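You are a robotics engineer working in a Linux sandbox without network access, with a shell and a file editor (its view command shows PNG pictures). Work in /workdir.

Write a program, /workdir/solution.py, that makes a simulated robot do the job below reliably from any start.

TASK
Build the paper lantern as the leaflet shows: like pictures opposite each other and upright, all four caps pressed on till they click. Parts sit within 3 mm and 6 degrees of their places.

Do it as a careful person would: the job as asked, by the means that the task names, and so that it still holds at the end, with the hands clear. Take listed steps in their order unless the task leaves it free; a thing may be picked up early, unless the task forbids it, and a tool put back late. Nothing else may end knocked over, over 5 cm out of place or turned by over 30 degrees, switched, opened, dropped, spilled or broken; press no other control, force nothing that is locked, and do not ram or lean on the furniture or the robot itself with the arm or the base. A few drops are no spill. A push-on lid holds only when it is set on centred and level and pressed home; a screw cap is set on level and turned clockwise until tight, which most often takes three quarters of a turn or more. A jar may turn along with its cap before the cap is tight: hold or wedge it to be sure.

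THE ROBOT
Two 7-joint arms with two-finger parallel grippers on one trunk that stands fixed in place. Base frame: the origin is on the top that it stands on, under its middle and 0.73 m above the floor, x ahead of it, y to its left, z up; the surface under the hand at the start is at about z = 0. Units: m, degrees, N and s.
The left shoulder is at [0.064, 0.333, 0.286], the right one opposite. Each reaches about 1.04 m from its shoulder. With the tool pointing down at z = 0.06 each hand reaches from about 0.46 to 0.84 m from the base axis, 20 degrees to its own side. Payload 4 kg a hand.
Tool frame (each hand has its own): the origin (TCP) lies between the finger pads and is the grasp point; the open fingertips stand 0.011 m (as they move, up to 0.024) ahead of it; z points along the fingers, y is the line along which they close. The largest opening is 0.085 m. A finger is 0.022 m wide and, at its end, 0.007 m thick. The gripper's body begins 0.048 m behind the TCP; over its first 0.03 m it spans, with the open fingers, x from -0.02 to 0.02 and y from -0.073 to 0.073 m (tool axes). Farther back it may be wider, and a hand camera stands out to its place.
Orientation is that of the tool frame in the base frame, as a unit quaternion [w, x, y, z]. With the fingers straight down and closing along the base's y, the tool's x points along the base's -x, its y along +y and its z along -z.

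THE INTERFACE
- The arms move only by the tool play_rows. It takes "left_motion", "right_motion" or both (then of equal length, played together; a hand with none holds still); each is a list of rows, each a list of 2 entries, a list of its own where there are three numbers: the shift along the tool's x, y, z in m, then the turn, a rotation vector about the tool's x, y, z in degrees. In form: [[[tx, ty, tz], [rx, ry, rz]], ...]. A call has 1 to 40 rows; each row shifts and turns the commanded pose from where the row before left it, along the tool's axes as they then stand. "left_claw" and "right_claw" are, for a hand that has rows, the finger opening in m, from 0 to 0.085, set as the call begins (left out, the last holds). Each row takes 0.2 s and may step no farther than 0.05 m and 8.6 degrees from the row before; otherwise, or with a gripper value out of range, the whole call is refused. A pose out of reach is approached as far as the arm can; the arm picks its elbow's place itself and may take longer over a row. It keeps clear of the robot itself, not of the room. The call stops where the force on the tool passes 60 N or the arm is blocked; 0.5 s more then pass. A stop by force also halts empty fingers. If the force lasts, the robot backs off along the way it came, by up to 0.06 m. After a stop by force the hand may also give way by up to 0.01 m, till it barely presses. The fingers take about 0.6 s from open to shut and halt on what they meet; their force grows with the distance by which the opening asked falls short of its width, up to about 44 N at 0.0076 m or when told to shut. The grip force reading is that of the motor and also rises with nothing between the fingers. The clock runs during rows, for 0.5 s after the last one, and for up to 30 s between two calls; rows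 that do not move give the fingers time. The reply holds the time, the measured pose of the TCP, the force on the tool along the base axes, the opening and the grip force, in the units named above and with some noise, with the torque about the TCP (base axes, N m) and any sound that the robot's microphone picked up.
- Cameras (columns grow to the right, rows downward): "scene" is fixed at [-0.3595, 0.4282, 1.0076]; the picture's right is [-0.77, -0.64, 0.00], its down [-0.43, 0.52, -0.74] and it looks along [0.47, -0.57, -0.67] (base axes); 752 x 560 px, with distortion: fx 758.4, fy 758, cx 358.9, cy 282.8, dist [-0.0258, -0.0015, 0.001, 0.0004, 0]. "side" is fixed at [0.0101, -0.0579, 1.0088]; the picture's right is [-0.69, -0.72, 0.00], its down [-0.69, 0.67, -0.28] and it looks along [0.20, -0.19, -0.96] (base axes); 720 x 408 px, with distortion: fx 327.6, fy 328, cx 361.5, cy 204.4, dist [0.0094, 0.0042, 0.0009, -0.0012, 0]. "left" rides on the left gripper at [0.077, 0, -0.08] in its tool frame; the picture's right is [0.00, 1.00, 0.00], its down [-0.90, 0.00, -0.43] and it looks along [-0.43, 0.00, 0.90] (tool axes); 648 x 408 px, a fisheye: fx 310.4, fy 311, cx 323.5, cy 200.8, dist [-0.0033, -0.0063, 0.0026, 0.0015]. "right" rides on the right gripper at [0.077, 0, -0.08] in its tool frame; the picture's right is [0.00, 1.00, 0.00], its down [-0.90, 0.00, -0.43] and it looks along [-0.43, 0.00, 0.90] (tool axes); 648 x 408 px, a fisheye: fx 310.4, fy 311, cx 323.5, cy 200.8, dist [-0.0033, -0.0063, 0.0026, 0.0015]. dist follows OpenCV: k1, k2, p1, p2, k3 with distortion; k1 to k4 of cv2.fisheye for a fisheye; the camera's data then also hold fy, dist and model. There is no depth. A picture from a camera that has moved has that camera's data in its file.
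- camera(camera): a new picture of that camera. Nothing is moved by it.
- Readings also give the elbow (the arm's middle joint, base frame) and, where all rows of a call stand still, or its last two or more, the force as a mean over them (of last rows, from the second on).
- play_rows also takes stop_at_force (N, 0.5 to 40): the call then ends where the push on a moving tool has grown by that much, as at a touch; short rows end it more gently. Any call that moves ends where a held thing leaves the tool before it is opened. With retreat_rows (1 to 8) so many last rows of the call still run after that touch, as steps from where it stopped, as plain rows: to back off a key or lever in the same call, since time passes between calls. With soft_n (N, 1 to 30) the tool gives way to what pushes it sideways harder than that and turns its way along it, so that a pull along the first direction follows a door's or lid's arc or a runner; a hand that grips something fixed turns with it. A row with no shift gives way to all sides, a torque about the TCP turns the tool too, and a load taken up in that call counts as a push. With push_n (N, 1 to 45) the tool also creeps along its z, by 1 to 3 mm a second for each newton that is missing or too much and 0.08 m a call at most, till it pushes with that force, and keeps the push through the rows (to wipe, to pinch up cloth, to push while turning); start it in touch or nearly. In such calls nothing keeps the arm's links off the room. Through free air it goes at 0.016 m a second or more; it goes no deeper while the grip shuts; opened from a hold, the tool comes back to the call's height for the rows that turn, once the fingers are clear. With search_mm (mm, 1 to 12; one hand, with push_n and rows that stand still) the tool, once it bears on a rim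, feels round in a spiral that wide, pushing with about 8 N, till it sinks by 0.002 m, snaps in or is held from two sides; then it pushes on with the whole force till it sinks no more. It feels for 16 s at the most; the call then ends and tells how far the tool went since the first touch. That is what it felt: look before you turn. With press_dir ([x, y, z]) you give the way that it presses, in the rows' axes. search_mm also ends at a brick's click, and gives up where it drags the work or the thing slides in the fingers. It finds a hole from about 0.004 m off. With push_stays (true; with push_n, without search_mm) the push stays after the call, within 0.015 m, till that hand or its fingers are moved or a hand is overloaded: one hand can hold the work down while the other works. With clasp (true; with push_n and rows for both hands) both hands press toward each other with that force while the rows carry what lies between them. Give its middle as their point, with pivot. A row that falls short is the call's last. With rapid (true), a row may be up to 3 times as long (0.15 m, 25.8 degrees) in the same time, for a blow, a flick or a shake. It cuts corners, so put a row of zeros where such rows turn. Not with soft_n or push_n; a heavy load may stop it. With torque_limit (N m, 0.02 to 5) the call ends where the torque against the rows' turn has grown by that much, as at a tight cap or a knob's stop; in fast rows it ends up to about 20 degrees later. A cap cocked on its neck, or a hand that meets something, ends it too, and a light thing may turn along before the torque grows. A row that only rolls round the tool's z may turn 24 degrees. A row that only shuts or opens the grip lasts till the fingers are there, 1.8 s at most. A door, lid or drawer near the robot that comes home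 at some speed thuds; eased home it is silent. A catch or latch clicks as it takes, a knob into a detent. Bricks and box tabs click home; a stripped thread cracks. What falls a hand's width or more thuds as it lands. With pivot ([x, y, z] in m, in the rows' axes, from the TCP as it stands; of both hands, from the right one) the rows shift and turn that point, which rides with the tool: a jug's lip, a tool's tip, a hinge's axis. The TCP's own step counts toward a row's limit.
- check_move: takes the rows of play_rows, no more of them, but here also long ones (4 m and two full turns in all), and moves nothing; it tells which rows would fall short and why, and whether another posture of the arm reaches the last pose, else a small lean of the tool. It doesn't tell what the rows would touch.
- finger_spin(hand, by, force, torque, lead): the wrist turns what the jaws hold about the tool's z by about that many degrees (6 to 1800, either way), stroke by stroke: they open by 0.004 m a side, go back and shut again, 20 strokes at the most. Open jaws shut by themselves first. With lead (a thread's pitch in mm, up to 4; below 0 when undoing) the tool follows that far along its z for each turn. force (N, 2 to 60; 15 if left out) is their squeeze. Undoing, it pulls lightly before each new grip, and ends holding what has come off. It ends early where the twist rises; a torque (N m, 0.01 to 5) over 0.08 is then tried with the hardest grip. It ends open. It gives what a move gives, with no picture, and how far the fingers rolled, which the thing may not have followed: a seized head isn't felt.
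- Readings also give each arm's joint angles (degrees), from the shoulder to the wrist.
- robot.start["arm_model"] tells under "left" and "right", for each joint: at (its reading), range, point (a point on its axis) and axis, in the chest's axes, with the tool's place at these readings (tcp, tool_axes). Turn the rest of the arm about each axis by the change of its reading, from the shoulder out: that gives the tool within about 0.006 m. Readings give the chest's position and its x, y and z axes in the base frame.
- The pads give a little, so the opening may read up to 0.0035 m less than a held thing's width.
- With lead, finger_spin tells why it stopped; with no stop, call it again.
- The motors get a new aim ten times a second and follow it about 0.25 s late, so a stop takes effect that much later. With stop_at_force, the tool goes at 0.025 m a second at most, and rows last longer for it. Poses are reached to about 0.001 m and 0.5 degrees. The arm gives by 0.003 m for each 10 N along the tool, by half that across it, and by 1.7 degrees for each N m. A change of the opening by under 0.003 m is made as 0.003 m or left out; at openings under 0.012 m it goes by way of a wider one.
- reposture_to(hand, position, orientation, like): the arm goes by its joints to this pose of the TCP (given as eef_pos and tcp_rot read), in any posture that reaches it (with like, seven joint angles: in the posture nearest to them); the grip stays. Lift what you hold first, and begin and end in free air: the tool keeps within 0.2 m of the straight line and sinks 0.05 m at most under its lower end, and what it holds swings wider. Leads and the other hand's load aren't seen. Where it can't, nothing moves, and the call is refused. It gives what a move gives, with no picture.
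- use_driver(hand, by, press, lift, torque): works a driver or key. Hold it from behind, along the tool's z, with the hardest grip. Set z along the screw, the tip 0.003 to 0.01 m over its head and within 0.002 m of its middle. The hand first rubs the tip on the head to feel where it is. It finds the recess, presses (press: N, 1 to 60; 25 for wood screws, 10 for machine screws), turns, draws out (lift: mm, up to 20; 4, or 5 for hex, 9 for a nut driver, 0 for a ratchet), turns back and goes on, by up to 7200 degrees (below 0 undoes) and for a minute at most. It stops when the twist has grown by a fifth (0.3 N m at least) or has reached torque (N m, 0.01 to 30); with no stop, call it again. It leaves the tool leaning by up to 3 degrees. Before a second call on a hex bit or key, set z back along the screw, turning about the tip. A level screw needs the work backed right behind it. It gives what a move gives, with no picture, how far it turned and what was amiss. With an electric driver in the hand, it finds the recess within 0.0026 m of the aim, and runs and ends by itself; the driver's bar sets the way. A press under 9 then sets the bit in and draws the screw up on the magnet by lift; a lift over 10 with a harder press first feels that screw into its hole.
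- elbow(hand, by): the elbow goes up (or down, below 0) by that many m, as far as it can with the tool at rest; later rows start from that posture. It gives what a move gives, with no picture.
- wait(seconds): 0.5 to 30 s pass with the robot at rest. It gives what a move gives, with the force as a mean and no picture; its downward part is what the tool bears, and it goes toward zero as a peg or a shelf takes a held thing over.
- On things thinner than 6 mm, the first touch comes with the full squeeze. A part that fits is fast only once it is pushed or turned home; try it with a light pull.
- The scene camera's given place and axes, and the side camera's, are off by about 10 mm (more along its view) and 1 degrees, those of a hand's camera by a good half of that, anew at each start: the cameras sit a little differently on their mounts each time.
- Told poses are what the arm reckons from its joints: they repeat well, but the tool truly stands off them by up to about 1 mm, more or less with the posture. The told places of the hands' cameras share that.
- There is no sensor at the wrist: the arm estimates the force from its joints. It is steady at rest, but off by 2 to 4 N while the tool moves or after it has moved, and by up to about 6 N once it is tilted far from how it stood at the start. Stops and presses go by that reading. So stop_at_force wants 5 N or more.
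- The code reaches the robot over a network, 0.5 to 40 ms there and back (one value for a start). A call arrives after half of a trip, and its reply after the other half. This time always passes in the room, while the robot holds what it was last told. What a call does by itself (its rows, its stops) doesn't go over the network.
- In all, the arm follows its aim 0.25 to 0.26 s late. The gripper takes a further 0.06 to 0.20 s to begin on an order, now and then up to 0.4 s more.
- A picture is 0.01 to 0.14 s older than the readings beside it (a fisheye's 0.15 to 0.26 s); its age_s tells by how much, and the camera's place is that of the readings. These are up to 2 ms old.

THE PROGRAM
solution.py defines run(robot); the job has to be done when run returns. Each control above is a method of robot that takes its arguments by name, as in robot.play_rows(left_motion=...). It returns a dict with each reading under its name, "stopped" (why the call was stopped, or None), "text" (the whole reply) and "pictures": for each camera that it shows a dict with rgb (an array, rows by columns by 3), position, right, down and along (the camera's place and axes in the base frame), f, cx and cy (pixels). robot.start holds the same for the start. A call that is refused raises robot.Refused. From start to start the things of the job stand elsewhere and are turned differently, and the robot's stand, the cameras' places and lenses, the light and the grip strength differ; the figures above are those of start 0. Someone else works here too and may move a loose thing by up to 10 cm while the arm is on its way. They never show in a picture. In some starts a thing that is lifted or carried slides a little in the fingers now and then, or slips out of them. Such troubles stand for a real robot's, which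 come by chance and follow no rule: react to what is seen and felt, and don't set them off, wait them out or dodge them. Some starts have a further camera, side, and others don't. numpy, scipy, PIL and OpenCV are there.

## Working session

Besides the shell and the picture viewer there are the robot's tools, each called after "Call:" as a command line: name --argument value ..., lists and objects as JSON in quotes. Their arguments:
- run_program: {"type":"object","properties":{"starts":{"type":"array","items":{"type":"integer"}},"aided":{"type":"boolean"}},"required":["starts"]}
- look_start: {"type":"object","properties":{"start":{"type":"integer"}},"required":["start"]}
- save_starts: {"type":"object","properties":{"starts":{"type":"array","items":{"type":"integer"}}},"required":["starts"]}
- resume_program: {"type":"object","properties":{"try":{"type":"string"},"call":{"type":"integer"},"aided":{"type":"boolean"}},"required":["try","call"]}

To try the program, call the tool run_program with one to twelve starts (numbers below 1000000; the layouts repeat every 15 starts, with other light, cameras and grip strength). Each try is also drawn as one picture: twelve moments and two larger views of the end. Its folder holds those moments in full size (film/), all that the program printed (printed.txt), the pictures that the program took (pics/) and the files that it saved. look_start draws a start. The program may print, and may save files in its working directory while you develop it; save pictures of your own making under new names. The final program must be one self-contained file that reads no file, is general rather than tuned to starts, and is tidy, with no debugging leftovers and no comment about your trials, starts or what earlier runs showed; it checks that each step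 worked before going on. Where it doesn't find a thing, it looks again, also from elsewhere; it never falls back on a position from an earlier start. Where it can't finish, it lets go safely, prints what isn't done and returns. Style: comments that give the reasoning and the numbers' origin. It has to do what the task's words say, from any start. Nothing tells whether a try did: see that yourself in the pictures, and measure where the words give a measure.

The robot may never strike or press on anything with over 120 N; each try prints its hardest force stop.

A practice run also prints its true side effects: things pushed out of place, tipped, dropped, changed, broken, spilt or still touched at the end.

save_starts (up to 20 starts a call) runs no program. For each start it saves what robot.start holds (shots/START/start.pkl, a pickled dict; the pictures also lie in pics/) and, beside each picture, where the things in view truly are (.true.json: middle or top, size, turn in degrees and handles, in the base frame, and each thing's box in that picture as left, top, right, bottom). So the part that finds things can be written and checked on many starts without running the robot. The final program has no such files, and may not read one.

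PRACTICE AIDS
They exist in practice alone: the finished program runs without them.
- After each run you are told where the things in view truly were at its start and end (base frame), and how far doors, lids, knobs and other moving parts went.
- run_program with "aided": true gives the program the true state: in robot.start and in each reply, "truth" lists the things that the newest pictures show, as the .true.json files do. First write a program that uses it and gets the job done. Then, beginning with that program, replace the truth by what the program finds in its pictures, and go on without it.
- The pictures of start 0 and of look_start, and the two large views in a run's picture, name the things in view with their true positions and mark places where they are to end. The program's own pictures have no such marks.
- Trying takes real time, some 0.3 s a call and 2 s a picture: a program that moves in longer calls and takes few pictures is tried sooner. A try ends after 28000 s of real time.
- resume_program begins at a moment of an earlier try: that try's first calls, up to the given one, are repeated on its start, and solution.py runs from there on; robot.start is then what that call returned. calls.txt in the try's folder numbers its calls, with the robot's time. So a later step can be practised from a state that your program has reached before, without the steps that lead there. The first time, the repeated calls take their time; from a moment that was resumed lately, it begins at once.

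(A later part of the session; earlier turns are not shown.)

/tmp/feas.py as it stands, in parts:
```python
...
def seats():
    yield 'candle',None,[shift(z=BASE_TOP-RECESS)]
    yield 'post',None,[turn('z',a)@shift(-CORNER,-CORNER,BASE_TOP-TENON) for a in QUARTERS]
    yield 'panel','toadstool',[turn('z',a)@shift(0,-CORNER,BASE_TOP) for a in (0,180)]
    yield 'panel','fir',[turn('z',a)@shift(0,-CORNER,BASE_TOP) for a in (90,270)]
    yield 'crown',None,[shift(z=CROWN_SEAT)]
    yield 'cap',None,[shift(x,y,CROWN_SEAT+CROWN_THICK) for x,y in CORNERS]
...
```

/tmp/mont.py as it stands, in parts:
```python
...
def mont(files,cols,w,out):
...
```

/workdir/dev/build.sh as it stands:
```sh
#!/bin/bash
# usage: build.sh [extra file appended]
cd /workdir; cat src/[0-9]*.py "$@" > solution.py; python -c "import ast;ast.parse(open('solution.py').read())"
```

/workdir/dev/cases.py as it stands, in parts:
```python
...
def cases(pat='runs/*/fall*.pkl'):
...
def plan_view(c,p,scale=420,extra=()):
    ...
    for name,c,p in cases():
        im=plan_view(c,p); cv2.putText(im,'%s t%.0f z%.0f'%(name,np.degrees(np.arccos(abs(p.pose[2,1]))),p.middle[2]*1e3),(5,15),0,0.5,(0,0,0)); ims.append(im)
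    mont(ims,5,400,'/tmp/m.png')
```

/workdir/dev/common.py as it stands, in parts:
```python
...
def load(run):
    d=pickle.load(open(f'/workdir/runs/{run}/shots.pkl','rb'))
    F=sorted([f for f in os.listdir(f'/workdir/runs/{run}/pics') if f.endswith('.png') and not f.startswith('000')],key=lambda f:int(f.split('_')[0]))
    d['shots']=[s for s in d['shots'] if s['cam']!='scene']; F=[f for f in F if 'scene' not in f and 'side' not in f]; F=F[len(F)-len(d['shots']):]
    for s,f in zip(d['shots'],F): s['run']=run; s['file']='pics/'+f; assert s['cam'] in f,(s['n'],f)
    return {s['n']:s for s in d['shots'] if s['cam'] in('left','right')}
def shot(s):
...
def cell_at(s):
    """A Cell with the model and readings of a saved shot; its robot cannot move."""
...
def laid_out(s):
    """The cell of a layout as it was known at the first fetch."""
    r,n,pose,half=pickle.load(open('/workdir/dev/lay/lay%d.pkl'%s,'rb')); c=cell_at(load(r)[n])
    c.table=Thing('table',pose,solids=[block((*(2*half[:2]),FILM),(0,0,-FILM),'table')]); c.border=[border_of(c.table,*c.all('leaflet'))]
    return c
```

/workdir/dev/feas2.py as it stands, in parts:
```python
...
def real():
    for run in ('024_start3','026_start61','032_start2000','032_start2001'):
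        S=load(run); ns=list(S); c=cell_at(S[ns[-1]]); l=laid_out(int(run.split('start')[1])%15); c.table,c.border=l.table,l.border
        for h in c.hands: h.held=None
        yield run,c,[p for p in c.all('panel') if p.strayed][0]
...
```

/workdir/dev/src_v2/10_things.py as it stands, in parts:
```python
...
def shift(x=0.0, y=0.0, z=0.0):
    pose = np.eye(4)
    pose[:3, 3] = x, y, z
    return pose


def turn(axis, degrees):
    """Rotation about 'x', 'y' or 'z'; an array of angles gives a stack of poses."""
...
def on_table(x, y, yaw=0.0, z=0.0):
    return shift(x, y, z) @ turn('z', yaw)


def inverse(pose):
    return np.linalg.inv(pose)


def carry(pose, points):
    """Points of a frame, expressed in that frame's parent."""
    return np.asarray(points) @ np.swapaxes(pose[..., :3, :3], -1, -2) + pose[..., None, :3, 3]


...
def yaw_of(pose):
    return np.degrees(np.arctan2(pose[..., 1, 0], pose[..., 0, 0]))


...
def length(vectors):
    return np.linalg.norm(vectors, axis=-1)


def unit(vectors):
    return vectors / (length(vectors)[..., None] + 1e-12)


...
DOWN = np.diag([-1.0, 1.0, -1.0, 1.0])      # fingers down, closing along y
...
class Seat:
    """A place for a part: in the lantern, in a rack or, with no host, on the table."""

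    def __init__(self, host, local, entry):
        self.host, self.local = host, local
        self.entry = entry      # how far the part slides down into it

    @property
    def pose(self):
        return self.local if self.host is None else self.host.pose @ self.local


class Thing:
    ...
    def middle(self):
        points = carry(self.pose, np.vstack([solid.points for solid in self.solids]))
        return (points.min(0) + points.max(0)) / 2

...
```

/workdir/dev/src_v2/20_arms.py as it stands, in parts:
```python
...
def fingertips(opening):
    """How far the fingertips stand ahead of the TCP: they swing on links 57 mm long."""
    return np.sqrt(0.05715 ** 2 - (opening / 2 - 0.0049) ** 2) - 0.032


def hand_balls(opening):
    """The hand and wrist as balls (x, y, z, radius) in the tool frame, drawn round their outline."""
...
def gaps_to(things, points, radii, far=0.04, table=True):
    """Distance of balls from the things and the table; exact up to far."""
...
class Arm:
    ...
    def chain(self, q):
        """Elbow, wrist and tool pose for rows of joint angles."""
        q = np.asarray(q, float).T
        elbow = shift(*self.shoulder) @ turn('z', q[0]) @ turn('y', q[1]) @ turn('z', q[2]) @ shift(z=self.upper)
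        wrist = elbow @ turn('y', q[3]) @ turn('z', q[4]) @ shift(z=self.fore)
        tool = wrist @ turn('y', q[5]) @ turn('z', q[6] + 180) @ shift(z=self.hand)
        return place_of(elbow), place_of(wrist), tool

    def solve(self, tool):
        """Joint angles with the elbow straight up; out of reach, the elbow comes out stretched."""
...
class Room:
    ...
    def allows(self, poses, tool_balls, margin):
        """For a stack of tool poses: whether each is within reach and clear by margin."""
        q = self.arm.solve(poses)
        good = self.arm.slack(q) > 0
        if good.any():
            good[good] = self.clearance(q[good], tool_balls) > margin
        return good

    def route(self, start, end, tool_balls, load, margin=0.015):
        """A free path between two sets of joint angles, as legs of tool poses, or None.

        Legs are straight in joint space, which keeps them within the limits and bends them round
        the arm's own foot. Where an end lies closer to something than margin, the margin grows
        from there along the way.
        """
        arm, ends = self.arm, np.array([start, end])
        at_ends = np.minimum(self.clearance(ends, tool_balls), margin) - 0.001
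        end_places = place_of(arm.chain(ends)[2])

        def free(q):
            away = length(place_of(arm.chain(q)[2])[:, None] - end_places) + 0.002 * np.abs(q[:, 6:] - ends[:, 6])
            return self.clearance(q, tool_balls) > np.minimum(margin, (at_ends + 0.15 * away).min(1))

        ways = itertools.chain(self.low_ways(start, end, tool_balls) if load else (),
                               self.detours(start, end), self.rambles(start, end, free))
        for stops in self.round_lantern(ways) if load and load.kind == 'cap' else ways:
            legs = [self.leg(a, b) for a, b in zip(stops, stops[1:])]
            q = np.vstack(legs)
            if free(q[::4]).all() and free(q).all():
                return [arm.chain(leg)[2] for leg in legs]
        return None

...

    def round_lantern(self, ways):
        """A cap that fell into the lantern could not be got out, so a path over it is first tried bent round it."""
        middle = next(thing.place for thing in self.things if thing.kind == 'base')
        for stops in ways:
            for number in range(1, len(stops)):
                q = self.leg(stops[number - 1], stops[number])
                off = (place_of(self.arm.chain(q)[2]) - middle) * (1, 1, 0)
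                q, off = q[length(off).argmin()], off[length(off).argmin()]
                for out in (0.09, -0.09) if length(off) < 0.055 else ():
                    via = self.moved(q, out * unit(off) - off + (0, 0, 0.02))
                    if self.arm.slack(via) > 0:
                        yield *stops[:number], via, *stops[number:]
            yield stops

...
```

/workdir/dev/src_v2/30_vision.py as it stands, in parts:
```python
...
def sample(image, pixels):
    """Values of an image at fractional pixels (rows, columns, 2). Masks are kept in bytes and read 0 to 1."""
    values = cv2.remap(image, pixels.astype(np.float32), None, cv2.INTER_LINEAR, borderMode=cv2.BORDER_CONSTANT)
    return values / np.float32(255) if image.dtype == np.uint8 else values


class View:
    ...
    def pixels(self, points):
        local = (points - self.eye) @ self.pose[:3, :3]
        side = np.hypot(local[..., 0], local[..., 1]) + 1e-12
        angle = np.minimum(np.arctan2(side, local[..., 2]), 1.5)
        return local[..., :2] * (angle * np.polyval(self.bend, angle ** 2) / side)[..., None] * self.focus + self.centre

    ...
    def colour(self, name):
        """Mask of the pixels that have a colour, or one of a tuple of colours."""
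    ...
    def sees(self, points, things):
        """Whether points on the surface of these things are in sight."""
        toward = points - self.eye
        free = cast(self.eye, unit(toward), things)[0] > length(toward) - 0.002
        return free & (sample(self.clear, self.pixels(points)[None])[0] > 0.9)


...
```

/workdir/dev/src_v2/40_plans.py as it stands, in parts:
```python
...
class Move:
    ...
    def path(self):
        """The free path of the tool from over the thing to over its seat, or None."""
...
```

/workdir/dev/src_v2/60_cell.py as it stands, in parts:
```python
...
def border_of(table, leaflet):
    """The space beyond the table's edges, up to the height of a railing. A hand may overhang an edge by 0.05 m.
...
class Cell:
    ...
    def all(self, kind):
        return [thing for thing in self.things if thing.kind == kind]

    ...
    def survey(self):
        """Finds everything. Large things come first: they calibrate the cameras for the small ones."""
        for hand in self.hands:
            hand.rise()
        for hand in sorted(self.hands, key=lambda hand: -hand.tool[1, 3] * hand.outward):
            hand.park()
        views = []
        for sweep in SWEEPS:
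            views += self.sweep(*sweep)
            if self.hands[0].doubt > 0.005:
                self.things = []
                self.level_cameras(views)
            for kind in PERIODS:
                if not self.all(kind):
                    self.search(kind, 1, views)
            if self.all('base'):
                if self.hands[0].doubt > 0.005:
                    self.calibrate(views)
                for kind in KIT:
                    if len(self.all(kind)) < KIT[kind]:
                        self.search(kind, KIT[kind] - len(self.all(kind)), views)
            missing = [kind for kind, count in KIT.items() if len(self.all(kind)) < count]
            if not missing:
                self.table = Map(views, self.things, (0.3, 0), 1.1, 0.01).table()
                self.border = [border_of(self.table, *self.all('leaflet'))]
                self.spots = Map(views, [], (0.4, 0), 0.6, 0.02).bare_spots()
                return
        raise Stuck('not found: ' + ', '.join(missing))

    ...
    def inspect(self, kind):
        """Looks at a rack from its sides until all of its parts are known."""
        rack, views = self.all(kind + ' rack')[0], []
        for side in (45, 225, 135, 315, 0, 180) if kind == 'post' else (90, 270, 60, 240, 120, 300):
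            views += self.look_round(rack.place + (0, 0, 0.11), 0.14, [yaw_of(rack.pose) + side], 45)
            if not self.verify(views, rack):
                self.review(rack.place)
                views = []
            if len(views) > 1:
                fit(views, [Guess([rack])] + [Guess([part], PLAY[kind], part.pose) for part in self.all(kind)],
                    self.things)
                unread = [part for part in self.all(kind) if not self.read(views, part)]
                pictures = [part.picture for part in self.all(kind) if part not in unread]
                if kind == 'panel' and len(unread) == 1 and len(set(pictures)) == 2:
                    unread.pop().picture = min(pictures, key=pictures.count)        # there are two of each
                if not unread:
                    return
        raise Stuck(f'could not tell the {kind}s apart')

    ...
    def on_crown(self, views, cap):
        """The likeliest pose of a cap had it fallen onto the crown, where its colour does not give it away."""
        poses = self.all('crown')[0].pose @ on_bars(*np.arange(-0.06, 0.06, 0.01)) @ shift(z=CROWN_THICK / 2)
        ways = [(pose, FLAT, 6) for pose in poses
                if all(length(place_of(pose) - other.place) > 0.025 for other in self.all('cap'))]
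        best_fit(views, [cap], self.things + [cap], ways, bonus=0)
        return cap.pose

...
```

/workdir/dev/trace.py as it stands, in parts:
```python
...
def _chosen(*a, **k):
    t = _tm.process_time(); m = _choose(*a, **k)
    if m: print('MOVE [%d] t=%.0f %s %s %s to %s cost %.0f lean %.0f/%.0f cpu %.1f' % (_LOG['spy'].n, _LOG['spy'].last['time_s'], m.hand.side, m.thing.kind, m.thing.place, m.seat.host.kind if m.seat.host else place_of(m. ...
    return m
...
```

```bash
cd /workdir && cat > /tmp/e.py <<'EOF'
import sys; sys.path.insert(0,'dev'); from ed import *
sub(C,'''    @property
    def base(self):
        return self.all('base')[0]
''','''    def the(self, kind):
        """The only thing of a kind, even while it is lost."""
        return next(thing for thing in itertools.chain(self.things, *self.lost) if thing.kind == kind)

    @property
    def base(self):
        return self.the('base')
''')
sub(C,"poses = self.all('crown')[0].pose @","poses = self.the('crown').pose @")
sub(C,"rack, views = self.all(kind + ' rack')[0], []","rack, views = self.the(kind + ' rack'), []")
sub(C,"self.border = [border_of(self.table, *self.all('leaflet'))]","self.border = [border_of(self.table, self.the('leaflet'))]")
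sub(A,'''        for stops in self.round_lantern(ways) if load and load.kind == 'cap' else ways:
''','''        for base in (thing for thing in self.things if thing.kind == 'base' and load and load.kind == 'cap'):
            ways = self.round_lantern(ways, base.place)
        for stops in ways:
''')
sub(A,'''    def round_lantern(self, ways):''','''    def round_lantern(self, ways, middle):''')
sub(A,'''        middle = next(thing.place for thing in self.things if thing.kind == 'base')
''','')
EOF
python /tmp/e.py && dev/build.sh && cat > /tmp/f.py <<'EOF'
import sys; sys.path.insert(0,'dev')
from cases import *
balls=hand_balls(0)
def side_tool(F,end,lean,off=0.045):
    # F: panel pose upright; end=+-1 along panel x
    return F@shift(0,0,0.065+off)@turn('z',0 if end>0 else 180)@shift(0.052,0,0)@turn('x',lean)@turn('z',180)@DOWN@shift(0.011,0,-fingertips(0))
for s in range(15):
    c=laid_out(s); rack=c.the('panel rack'); out=[]
    c.things=[t for t in c.things if t.kind!='panel']
    rooms=[h.room(planning=True) for h in c.hands]
    for seat in rack.seats['panel']:
        n=0; best=-1
        for end in (1,-1):
            S=[]
            for room,e in zip(rooms,(end,-end)):
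                T=np.array([side_tool(seat.pose,e,l) for l in range(-40,41,10)])
                ok=room.allows(np.stack([T,shift(z=0.05)@T],1),balls,0).all(1)
                S.append([room.arm.balls(room.arm.solve(t),balls) for t in T[ok]])
            g=[(length(a[0][:,None]-b[0])-a[1][:,None]-b[1]).min() for a in S[0] for b in S[1]]
            n+=sum(x>0.005 for x in g); best=max([best]+g)
        out.append((n,round(best,3)))
    print(s,rack.place,round(yaw_of(rack.pose)),out,flush=True)
EOF
OPENBLAS_NUM_THREADS=1 python /tmp/f.py
```

```text
0 [0.265 0.028 0.   ] 88 [(np.int64(60), np.float64(0.09)), (np.int64(66), np.float64(0.09)), (np.int64(51), np.float64(0.079)), (np.int64(47), np.float64(0.079))]
1 [0.271 0.138 0.   ] 90 [(np.int64(38), np.float64(0.09)), (np.int64(44), np.float64(0.09)), (np.int64(39), np.float64(0.09)), (np.int64(25), np.float64(0.079))]
2 [0.16 0.13 0.  ] 53 [(np.int64(45), np.float64(0.067)), (np.int64(36), np.float64(0.057)), (np.int64(23), np.float64(0.057)), (np.int64(18), np.float64(0.056))]
3 [ 0.451 -0.286  0.   ] 57 [(np.int64(26), np.float64(0.09)), (np.int64(28), np.float64(0.079)), (np.int64(33), np.float64(0.079)), (np.int64(38), np.float64(0.079))]
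4 [0.164 0.024 0.   ] 89 [(np.int64(51), np.float64(0.082)), (np.int64(42), np.float64(0.079)), (np.int64(40), np.float64(0.079)), (np.int64(20), np.float64(0.067))]
5 [0.184 0.053 0.   ] 64 [(np.int64(59), np.float64(0.09)), (np.int64(44), np.float64(0.079)), (np.int64(30), np.float64(0.067)), (np.int64(13), np.float64(0.047))]
6 [ 0.533 -0.286  0.   ] 85 [(np.int64(7), np.float64(0.056)), (np.int64(9), np.float64(0.056)), (np.int64(10), np.float64(0.055)), (np.int64(18), np.float64(0.056))]
7 [0.276 0.31  0.   ] 81 [(np.int64(12), np.float64(0.047)), (np.int64(9), np.float64(0.047)), (np.int64(7), np.float64(0.047)), (np.int64(4), np.float64(0.028))]
8 [0.24  0.012 0.   ] 75 [(np.int64(57), np.float64(0.09)), (np.int64(64), np.float64(0.09)), (np.int64(51), np.float64(0.079)), (np.int64(41), np.float64(0.067))]
9 [ 0.373 -0.264  0.   ] 93 [(np.int64(14), np.float64(0.047)), (np.int64(16), np.float64(0.047)), (np.int64(16), np.float64(0.047)), (np.int64(12), np.float64(0.047))]
10 [0.219 0.098 0.   ] 108 [(np.int64(48), np.float64(0.09)), (np.int64(54), np.float64(0.09)), (np.int64(46), np.float64(0.079)), (np.int64(34), np.float64(0.067))]
11 [ 0.523 -0.44   0.   ] 138 [(0, -1), (0, -1), (0, -1), (0, -1)]
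12 [ 0.119 -0.108  0.   ] 135 [(np.int64(34), np.float64(0.067)), (np.int64(16), np.float64(0.047)), (np.int64(2), np.float64(0.028)), (np.int64(3), np.float64(0.056))]
13 [ 0.507 -0.239  0.   ] 95 [(np.int64(9), np.float64(0.047)), (np.int64(14), np.float64(0.047)), (np.int64(18), np.float64(0.035)), (np.int64(16), np.float64(0.046))]
14 [ 0.484 -0.208  0.   ] 88 [(np.int64(17), np.float64(0.056)), (np.int64(21), np.float64(0.056)), (np.int64(24), np.float64(0.066)), (np.int64(23), np.float64(0.079))]
```

```bash
cd /workdir && grep -v "^END\|^ *$" runs/061_start0/printed.txt | cut -c1-260 | head -60; ls runs/057_start300*/fall*.pkl
```

```text
11 [(20, np.float64(0.010993898962083908), 0, 0, -10, 0, -10), (30, np.float64(0.025885903656996057), 0, 0, -10, 0, -20), (30, np.float64(0.025885903656996098), 0, 0, -20, 0, -10)]
  [5] t=247.2 elbow  ['right hand out of reach, approached as far as the arm can: row 1'] [0.6303, -0.0404, 0.2164] F [3.5, 1.2, -0.3] 0.0 35.5
sunk -0.0009289043458030818
sunk -0.001628904345803081
down (array([517. , 276.3,  24.5]), [0.1, -1.2, 5.8]) (array([381.1, 275.6,  23.8]), [-0.9, -1.1, 4.4]) [([0.45, 0.231, 0.003], -179.0, 90)]
in (array([517. , 276.3,  24.5]), [2.0, -1.6, 5.2]) (array([381.4, 275.8,  23.8]), [-2.0, -0.7, 4.5]) [([0.45, 0.231, 0.003], -179.0, 90)]
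in (array([516.9, 276.3,  24.5]), [4.0, -2.1, 4.2]) (array([382. , 276. ,  23.7]), [-2.4, 0.1, 4.3]) [([0.45, 0.231, 0.003], -179.0, 90)]
in (array([516. , 276.4,  24.5]), [4.4, -1.0, 4.8]) (array([383.4, 276.5,  23.8]), [-3.6, -0.1, 5.2]) [([0.45, 0.231, 0.003], -179.0, 90)]
in (array([513.8, 276.6,  24.6]), [5.7, -0.6, 4.5]) (array([385.5, 276.8,  23.9]), [-3.1, 0.2, 4.0]) [([0.45, 0.231, 0.003], -179.0, 90)]
in (array([512.7, 276.1,  24.3]), [4.8, 0.2, 4.9]) (array([386.4, 276.5,  23.9]), [-3.2, 0.7, 3.8]) [([0.45, 0.23, 0.003], -179.0, 90)]
in (array([512.4, 276.1,  24.4]), [6.5, -0.8, 4.9]) (array([386.9, 276.6,  23.9]), [-5.1, -1.5, 4.7]) [([0.45, 0.23, 0.003], -179.0, 90)]
in (array([512.3, 276.1,  24.5]), [7.8, -1.3, 3.0]) (array([387. , 276.8,  23.8]), [-7.0, -1.9, 5.3]) [([0.45, 0.23, 0.003], -179.0, 90)]
still (array([512.3, 276.1,  24.5]), [7.7, -1.3, 3.0]) (array([387. , 276.9,  23.8]), [-7.0, -1.8, 5.3]) [([0.45, 0.231, 0.003], -179.0, 90)]
up (array([511.3, 275.2, 102.9]), [5.5, -1.1, 0.1]) (array([386.1, 276.6,  98.7]), [-4.8, 1.9, 0.6]) [([0.448, 0.23, 0.079], -179.0, 90)]
up (array([511.4, 275.8, 183. ]), [5.1, -1.8, 0.7]) (array([386.2, 276.4, 179.9]), [-5.3, 0.8, 0.0]) [([0.449, 0.23, 0.159], -179.0, 89)]
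(np.int64(-20), np.int64(20)) (array([511.4, 283.1, 181.7]), [6.0, -2.2, 0.8]) (array([386.6, 268.2, 178.2]), [-4.9, 1.1, -0.2]) [([0.449, 0.23, 0.152], -179.0, 80)]
(np.int64(20), np.int64(-20)) (array([511.9, 276. , 184.4]), [5.4, 1.0, -0.5]) (array([386.7, 276.1, 180.7]), [-3.3, 1.7, 0.0]) [([0.449, 0.235, 0.14], 180.0, 64)]
(np.int64(-20), np.int64(20)) (array([511. , 283.7, 181.8]), [5.2, 0.3, 1.2]) (array([386.6, 267.5, 177.8]), [-4.1, 1.6, 0.8]) [([0.449, 0.237, 0.134], 180.0, 56)]
(np.int64(20), np.int64(-20)) (array([511.6, 275.7, 184.7]), [5.9, -0.8, -0.4]) (array([386.3, 275.9, 180.7]), [-3.8, 1.6, -0.2]) [([0.449, 0.246, 0.126], 178.0, 41)]
(np.int64(-20), np.int64(20)) (array([511.2, 284. , 182.3]), [5.6, 0.3, 1.7]) (array([386.7, 268.4, 178.9]), [-3.1, 2.0, 0.9]) [([0.449, 0.248, 0.124], 179.0, 39)]
(np.int64(20), np.int64(-20)) (array([511.6, 276. , 184.7]), [5.8, 0.0, -0.3]) (array([386.6, 275.8, 180.9]), [-3.2, 2.8, 0.4]) [([0.449, 0.262, 0.117], 177.0, 20)]
(np.int64(-20), np.int64(20)) (array([511.2, 284. , 182.6]), [4.7, -0.3, -0.3]) (array([386.7, 267.9, 179.2]), [-4.0, 2.4, -0.8]) [([0.449, 0.249, 0.122], 180.0, 34)]
(np.int64(20), np.int64(-20)) (array([511.9, 275.8, 185.2]), [5.0, -1.4, 1.3]) (array([386.6, 275.8, 182. ]), [-3.5, 2.1, -0.4]) [([0.449, 0.265, 0.117], 177.0, 15)]
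real time 62 s, cpu 2 s
runs/057_start3001/fall0.pkl
runs/057_start3001/fall1.pkl
runs/057_start3001/fall2.pkl
runs/057_start3001/fall3.pkl
runs/057_start3002/fall0.pkl
runs/057_start3002/fall1.pkl
runs/057_start3002/fall2.pkl
runs/057_start3003/fall0.pkl
runs/057_start3003/fall1.pkl
runs/057_start3004/fall0.pkl
runs/057_start3004/fall1.pkl
runs/057_start3006/fall0.pkl
runs/057_start3006/fall1.pkl
runs/057_start3007/fall0.pkl
runs/057_start3007/fall1.pkl
runs/057_start3007/fall2.pkl
runs/057_start3007/fall3.pkl
runs/057_start3007/fall4.pkl
```

```bash
cd /workdir && cat > dev/clasp0.py <<'EOF'


def clasp_tools(hub, span, leans, gap=0.0):
    """Poses of the left and right tool; hub's x points from the right hand to the left."""
    tip = turn('z', 180) @ DOWN @ shift(0.011, 0, 0.0025 - fingertips(0))
    return [hub @ turn('x', lean) @ turn('z', yaw) @ shift(span / 2 + gap) @ tip for lean, yaw in zip(leans, (0, 180))]


def clasp_options(hands, panel, turns=(0, 90, -90), ins=(0.02, 0.035), twist=20):
    rooms, balls, found = [hand.room([panel], planning=True) for hand in hands], hand_balls(0), []
    leans = np.arange(-50, 51, 10)
    for a, inset, flip in itertools.product(turns, ins, (0, 180)):
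        span, height = (0.130, 0.104) if a else (0.104, 0.130)
        line = panel.pose @ shift(z=0.065) @ turn('y', a) @ shift(z=height / 2 - inset) @ turn('z', flip)
        hub = line @ turn('x', np.degrees(np.arctan2(-line[2, 1], line[2, 2])))
        high = on_table(*hub[:2, 3], yaw_of(hub), max(hub[2, 3], height - inset) + 0.035)
        low = clasp_tools(np.array([shift(z=0.003) @ hub, shift(z=0.05) @ hub])[:, None], span, [leans] * 2, 0.004)
        up = clasp_tools(high, span, [leans] * 2)
        can_low = [room.allows(t, balls, 0).all(0) & (gaps_to([panel], carry(t[0], balls[:, :3]), balls[:, 3], table=False).min(-1) > 0) for room, t in zip(rooms, low)]
        can_up = [room.allows(t, balls, 0.002) for room, t in zip(rooms, up)]
        for i, j in itertools.product(*(np.flatnonzero(x & y) for x, y in zip(can_low, can_up))):
            gaps = []
            for T in ((low[0][0][i], low[1][0][j]), (up[0][i], up[1][j])):
                (p, rp), (q, rq) = [room.arm.balls(room.arm.solve(t), balls) for room, t in zip(rooms, T)]
                gaps.append((length(p[:, None] - q) - rp[:, None] - rq).min())
            if min(gaps) > 0.005:
                found.append((a, inset, flip, leans[i], leans[j], min(gaps), can_up[0].sum(), can_up[1].sum()))
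    return found
EOF
dev/build.sh dev/clasp0.py && cat > /tmp/f.py <<'EOF'
import sys; sys.path.insert(0,'dev')
from cases import *
def real():
    for run in ('024_start3','026_start61','032_start2000','032_start2001'):
        S=load(run); ns=list(S); c=cell_at(S[ns[-1]]); l=laid_out(int(run.split('start')[1])%15); c.table,c.border=l.table,l.border
        for h in c.hands: h.held=None
        yield run,c,[p for p in c.all('panel') if p.strayed][0]
ims=[]
for name,c,p in itertools.chain(real(),cases()):
    t0=time.time(); o=clasp_options(c.hands,p)
    s='t%.0f z%.0f'%(np.degrees(np.arccos(min(1,abs(p.pose[2,1])))),p.middle[2]*1e3)
    n=[sum(x[0]==a for x in o) for a in (0,90,-90)]
    print(name,s,p.middle,n,[tuple(np.round(x,3).tolist()) for x in sorted(o,key=lambda x:abs(x[3])+abs(x[4]))[:1]],'%.1fs'%(time.time()-t0),flush=True)
    im=plan_view(c,p); cv2.putText(im,'%s %s %s'%(name,s,n),(5,15),0,0.5,(0,0,0)); ims.append(im)
mont(ims,6,330,'/tmp/m.png')
EOF
OPENBLAS_NUM_THREADS=1 python /tmp/f.py
```

```text
024_start3 t1 z3 [ 0.535 -0.155  0.003] [2, 32, 0] [(90.0, 0.02, 180.0, 0.0, 0.0, 0.016, 6.0, 6.0)] 0.4s
026_start61 t12 z17 [ 0.272 -0.015  0.017] [7, 0, 0] [(0.0, 0.02, 0.0, 10.0, -10.0, 0.007, 9.0, 8.0)] 0.4s
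032_start2000 t19 z20 [0.214 0.23  0.02 ] [0, 0, 0] [] 0.3s
032_start2001 t0 z3 [ 0.557 -0.098  0.003] [21, 4, 14] [(-90.0, 0.035, 0.0, 0.0, 0.0, 0.016, 4.0, 8.0)] 0.5s
start30010 t10 z41 [0.366 0.143 0.041] [22, 0, 0] [(0.0, 0.02, 0.0, 10.0, -10.0, 0.009, 7.0, 6.0)] 0.5s
start30011 t10 z19 [0.332 0.003 0.019] [36, 9, 0] [(90.0, 0.02, 180.0, -10.0, 0.0, 0.02, 8.0, 7.0)] 0.5s
start30012 t1 z32 [0.347 0.144 0.032] [70, 0, 58] [(-90.0, 0.02, 0.0, 0.0, 0.0, 0.016, 7.0, 4.0)] 1.0s
start30013 t6 z9 [ 0.038 -0.628  0.009] [0, 0, 0] [] 0.2s
start30020 t71 z73 [0.249 0.209 0.073] [0, 0, 0] [] 0.3s
start30021 t1 z4 [ 0.15  -0.014  0.004] [53, 0, 0] [(0.0, 0.02, 0.0, 0.0, -20.0, 0.009, 8.0, 11.0)] 0.6s
start30022 t2 z31 [0.24  0.214 0.031] [0, 0, 0] [] 0.3s
start30030 t0 z3 [ 0.617 -0.153  0.003] [19, 12, 4] [(90.0, 0.02, 0.0, 0.0, -10.0, 0.02, 4.0, 8.0)] 0.4s
start30031 t3 z7 [ 0.552 -0.126  0.007] [0, 56, 43] [(90.0, 0.02, 180.0, -10.0, 0.0, 0.02, 4.0, 9.0)] 0.8s
start30040 t14 z19 [-0.022 -0.203  0.019] [0, 0, 0] [] 0.3s
start30041 t0 z3 [0.314 0.15  0.003] [19, 46, 61] [(90.0, 0.02, 180.0, -10.0, 0.0, 0.006, 11.0, 7.0)] 0.9s
start30060 t1 z4 [ 0.335 -0.228  0.004] [4, 0, 0] [(0.0, 0.02, 180.0, 20.0, 0.0, 0.009, 7.0, 8.0)] 0.3s
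start30061 t11 z19 [0.51  0.004 0.019] [22, 0, 20] [(0.0, 0.035, 0.0, 20.0, 0.0, 0.009, 8.0, 7.0)] 0.5s
start30070 t90 z52 [0.145 0.21  0.052] [0, 10, 0] [(90.0, 0.02, 0.0, 50.0, 0.0, 0.076, 1.0, 6.0)] 0.3s
start30071 t0 z3 [0.334 0.132 0.003] [2, 0, 0] [(0.0, 0.02, 180.0, 10.0, -10.0, 0.009, 7.0, 7.0)] 0.4s
start30072 t0 z3 [0.088 0.185 0.003] [5, 0, 0] [(0.0, 0.02, 0.0, 20.0, 0.0, 0.009, 6.0, 3.0)] 0.3s
start30073 t0 z27 [ 0.241 -0.191  0.027] [5, 44, 30] [(90.0, 0.02, 180.0, 0.0, 0.0, 0.016, 4.0, 11.0)] 0.7s
start30074 t1 z9 [0.138 0.176 0.009] [3, 0, 0] [(0.0, 0.035, 180.0, -20.0, 10.0, 0.018, 2.0, 6.0)] 0.3s
```

View /tmp/m.png

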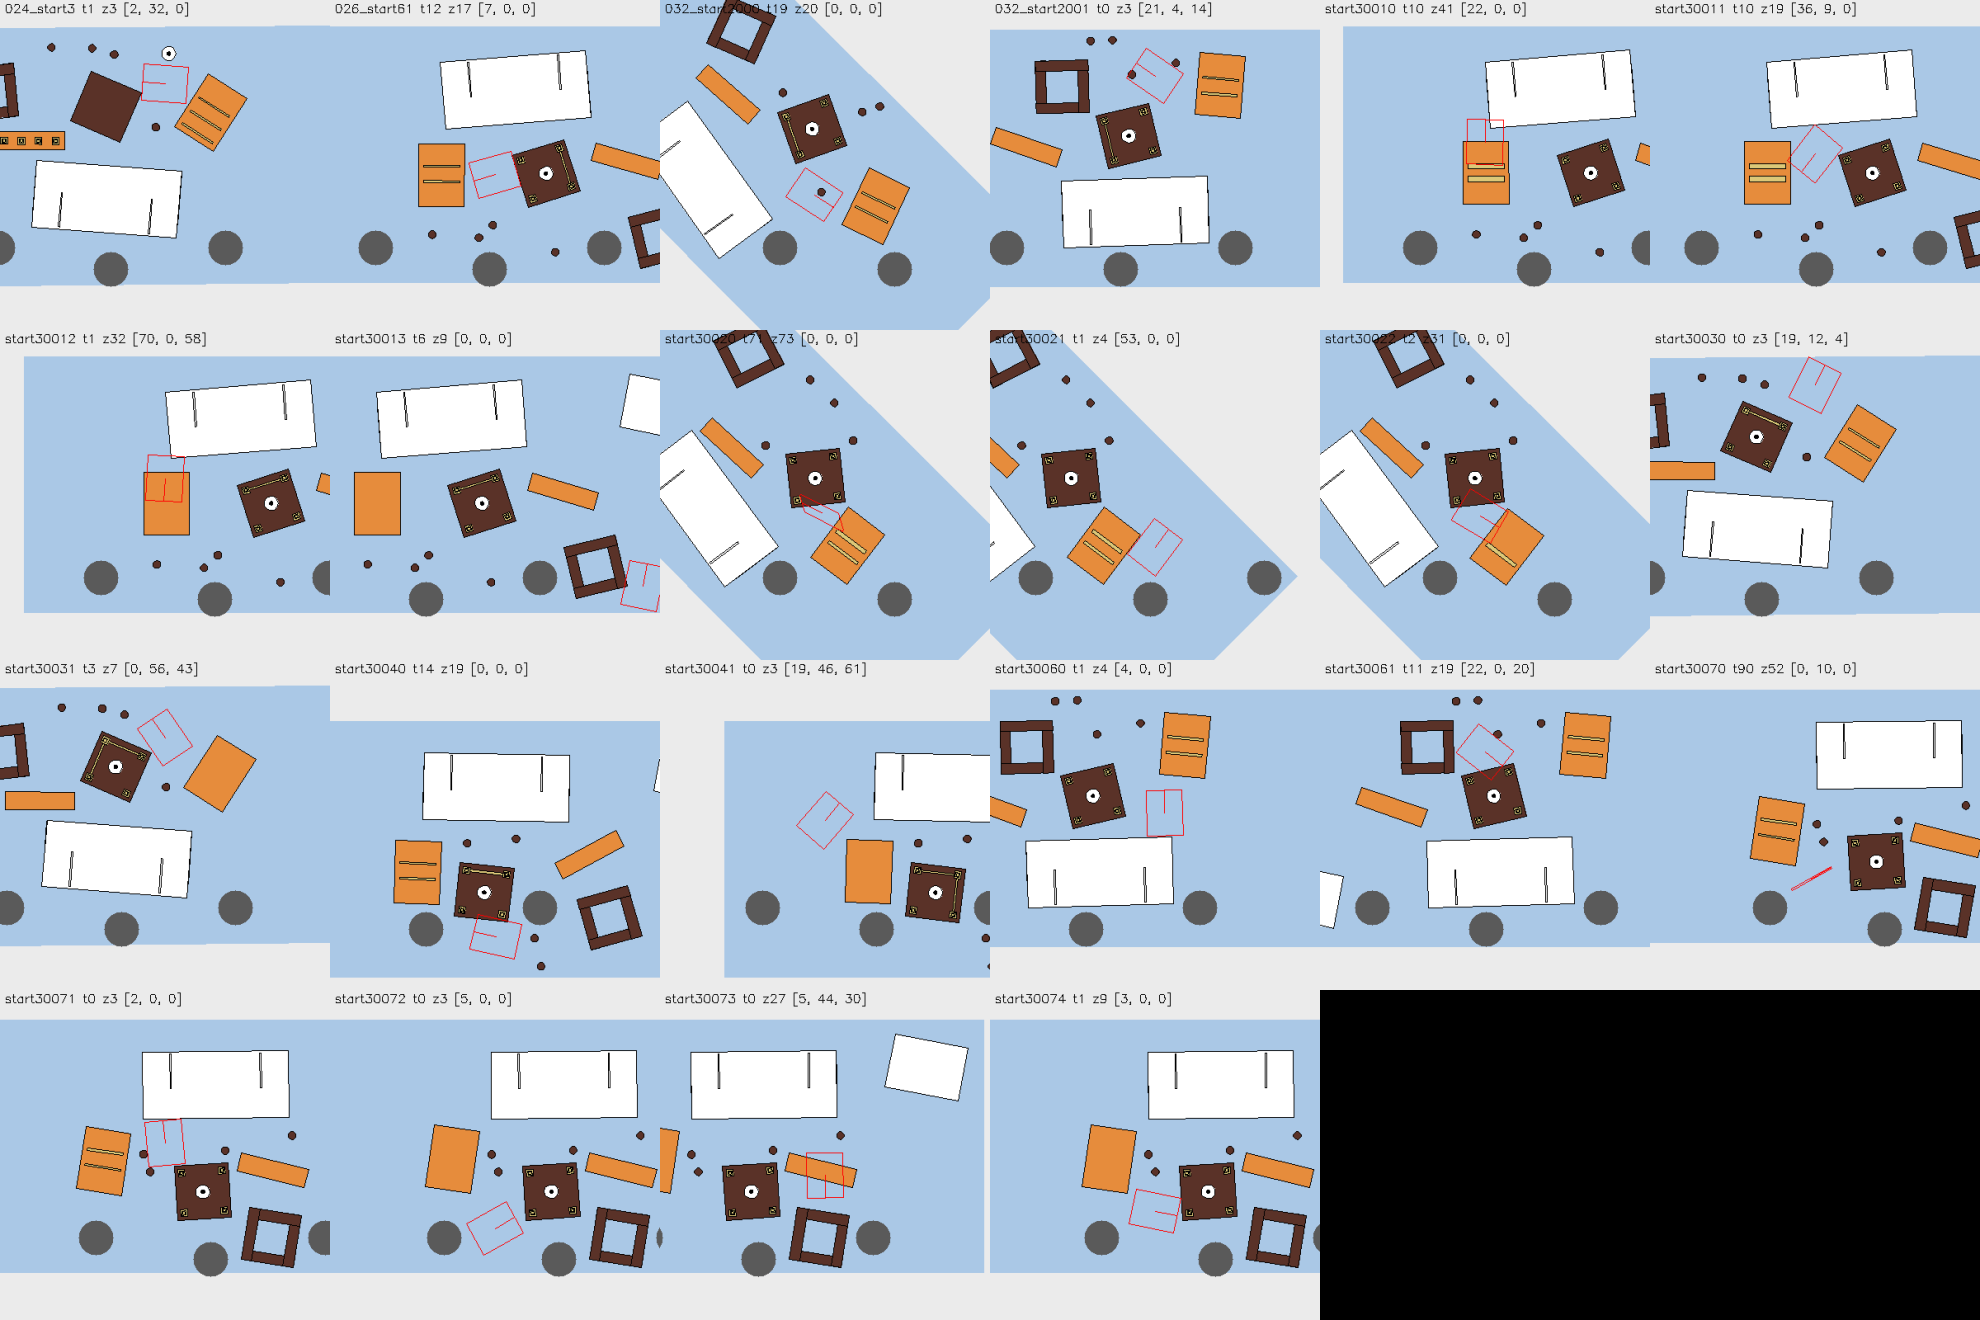

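```bash
cd /workdir && cat > /tmp/f.py <<'EOF'
import sys; sys.path.insert(0,'dev')
from cases import *
def rect(v,p):
    t=carry(inverse(p.pose),[v.eye])[0]
    g=np.stack(np.meshgrid(np.linspace(-0.052,0.052,104),[0.0025*np.sign(t[1])],np.linspace(0.13,0,130),indexing='ij'),-1)[:,0].transpose(1,0,2)
    px=v.pixels(carry(p.pose,g.reshape(-1,3)).reshape(130,104,3))
    im=np.uint8(np.clip(sample(v.rgb,px)*255,0,255))[...,::-1]
    m=np.uint8(np.dstack([0*px[...,0],sample(v.colour('fir'),px),sample(v.colour('toadstool'),px)])*255)
    return np.hstack([im,m])
ims=[]
for run in ('053_start2015','053_start2018','057_start3001','057_start3007','057_start3006'):
    try: S=load(run)
    except Exception as e: print(run,e); continue
    k=0
    for n,s in S.items():
        if s['tag'].startswith('view_of'):
            T=[x for x in s['things'] if x[0]=='panel' and (abs(x[1][2,1])>0.8 or run<'054' and x[1][2,3]>0.02)]
            if not T: continue
            v,T=shot(s)
            for p in T:
                if p.kind=='panel' and (abs(p.pose[2,1])>0.8 or run<'054' and p.pose[2,3]>0.02):
                    t=carry(inverse(p.pose),[v.eye])[0]-(0,0,.065)
                    if abs(unit(t)[1])>0.6 and length(t)<0.3 and v.sees(carry(p.pose,[(0,0.0025*np.sign(t[1]),0.065)]),T).all():
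                        k+=1
                        if k%3==1 and k<24: ims.append(rect(v,p))
print(len(ims)); mont(ims,8,230,'/tmp/m.png')
EOF
ls runs | grep 053; OPENBLAS_NUM_THREADS=1 python /tmp/f.py
```

```text
053_start2014
053_start2015
053_start2016
053_start2017
053_start2019
053_start2021
053_start2022
053_start2025
053_start2018 [Errno 2] No such file or directory: '/workdir/runs/053_start2018/shots.pkl'
0Traceback (most recent call last):
  File "/tmp/f.py", line 26, in <module>
    print(len(ims)); mont(ims,8,230,'/tmp/m.png')
                     ~~~~^^^^^^^^^^^^^^^^^^^^^^^^
  File "/workdir/dev/mont.py", line 7, in mont
    H=max(i.shape[0] for i in ims)
ValueError: max() iterable argument is empty
```

View /tmp/m.png

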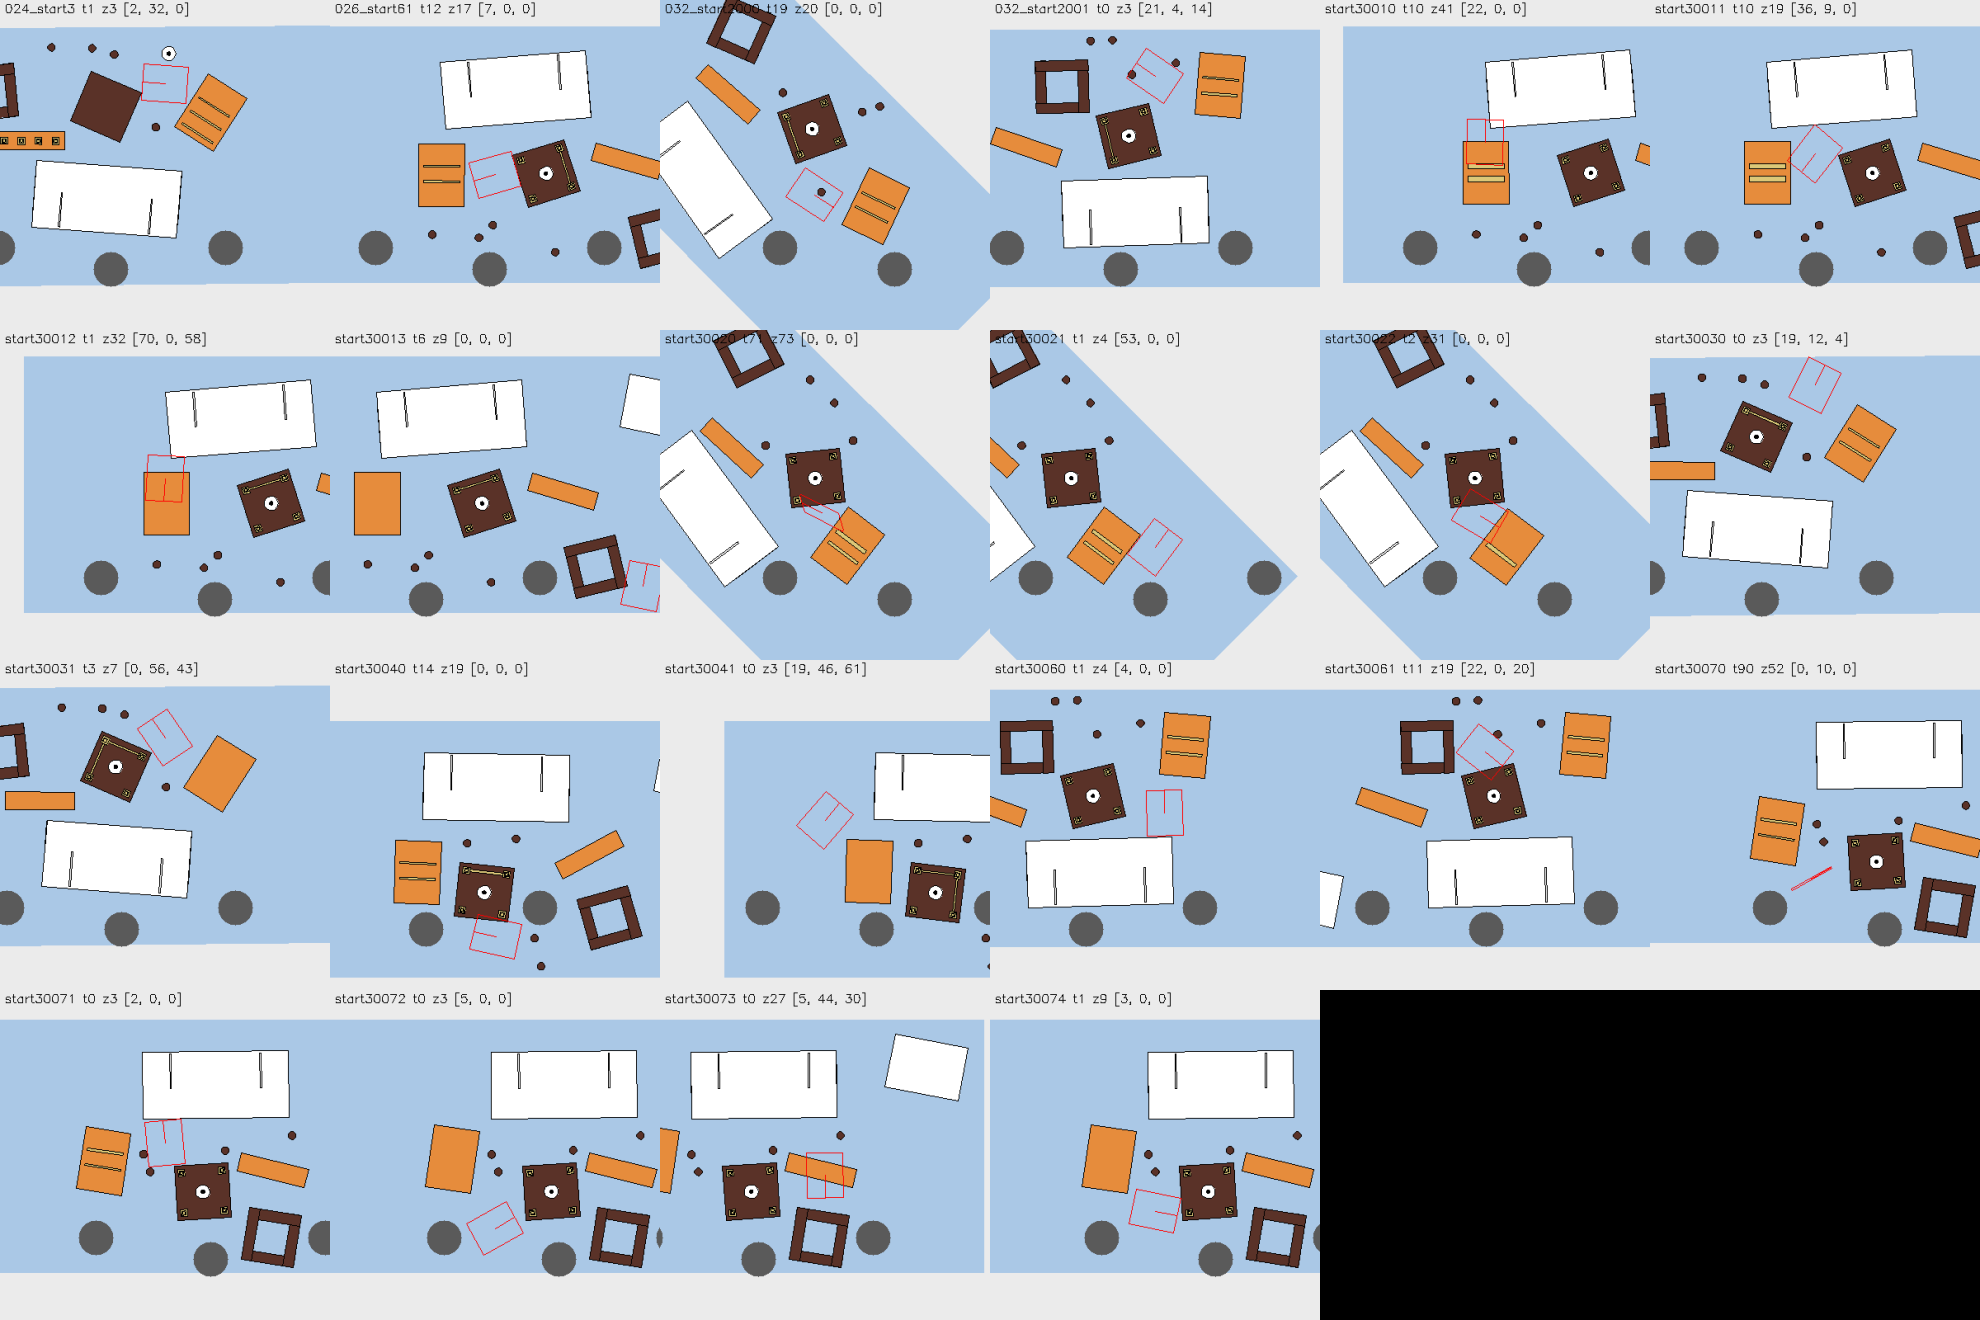

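```bash
cd /workdir && sed -i "s/if s\['tag'\].startswith('view_of'):/if 'view_of' in s['tag']:/" /tmp/f.py && OPENBLAS_NUM_THREADS=1 python /tmp/f.py
```

```text
053_start2018 [Errno 2] No such file or directory: '/workdir/runs/053_start2018/shots.pkl'
26
```

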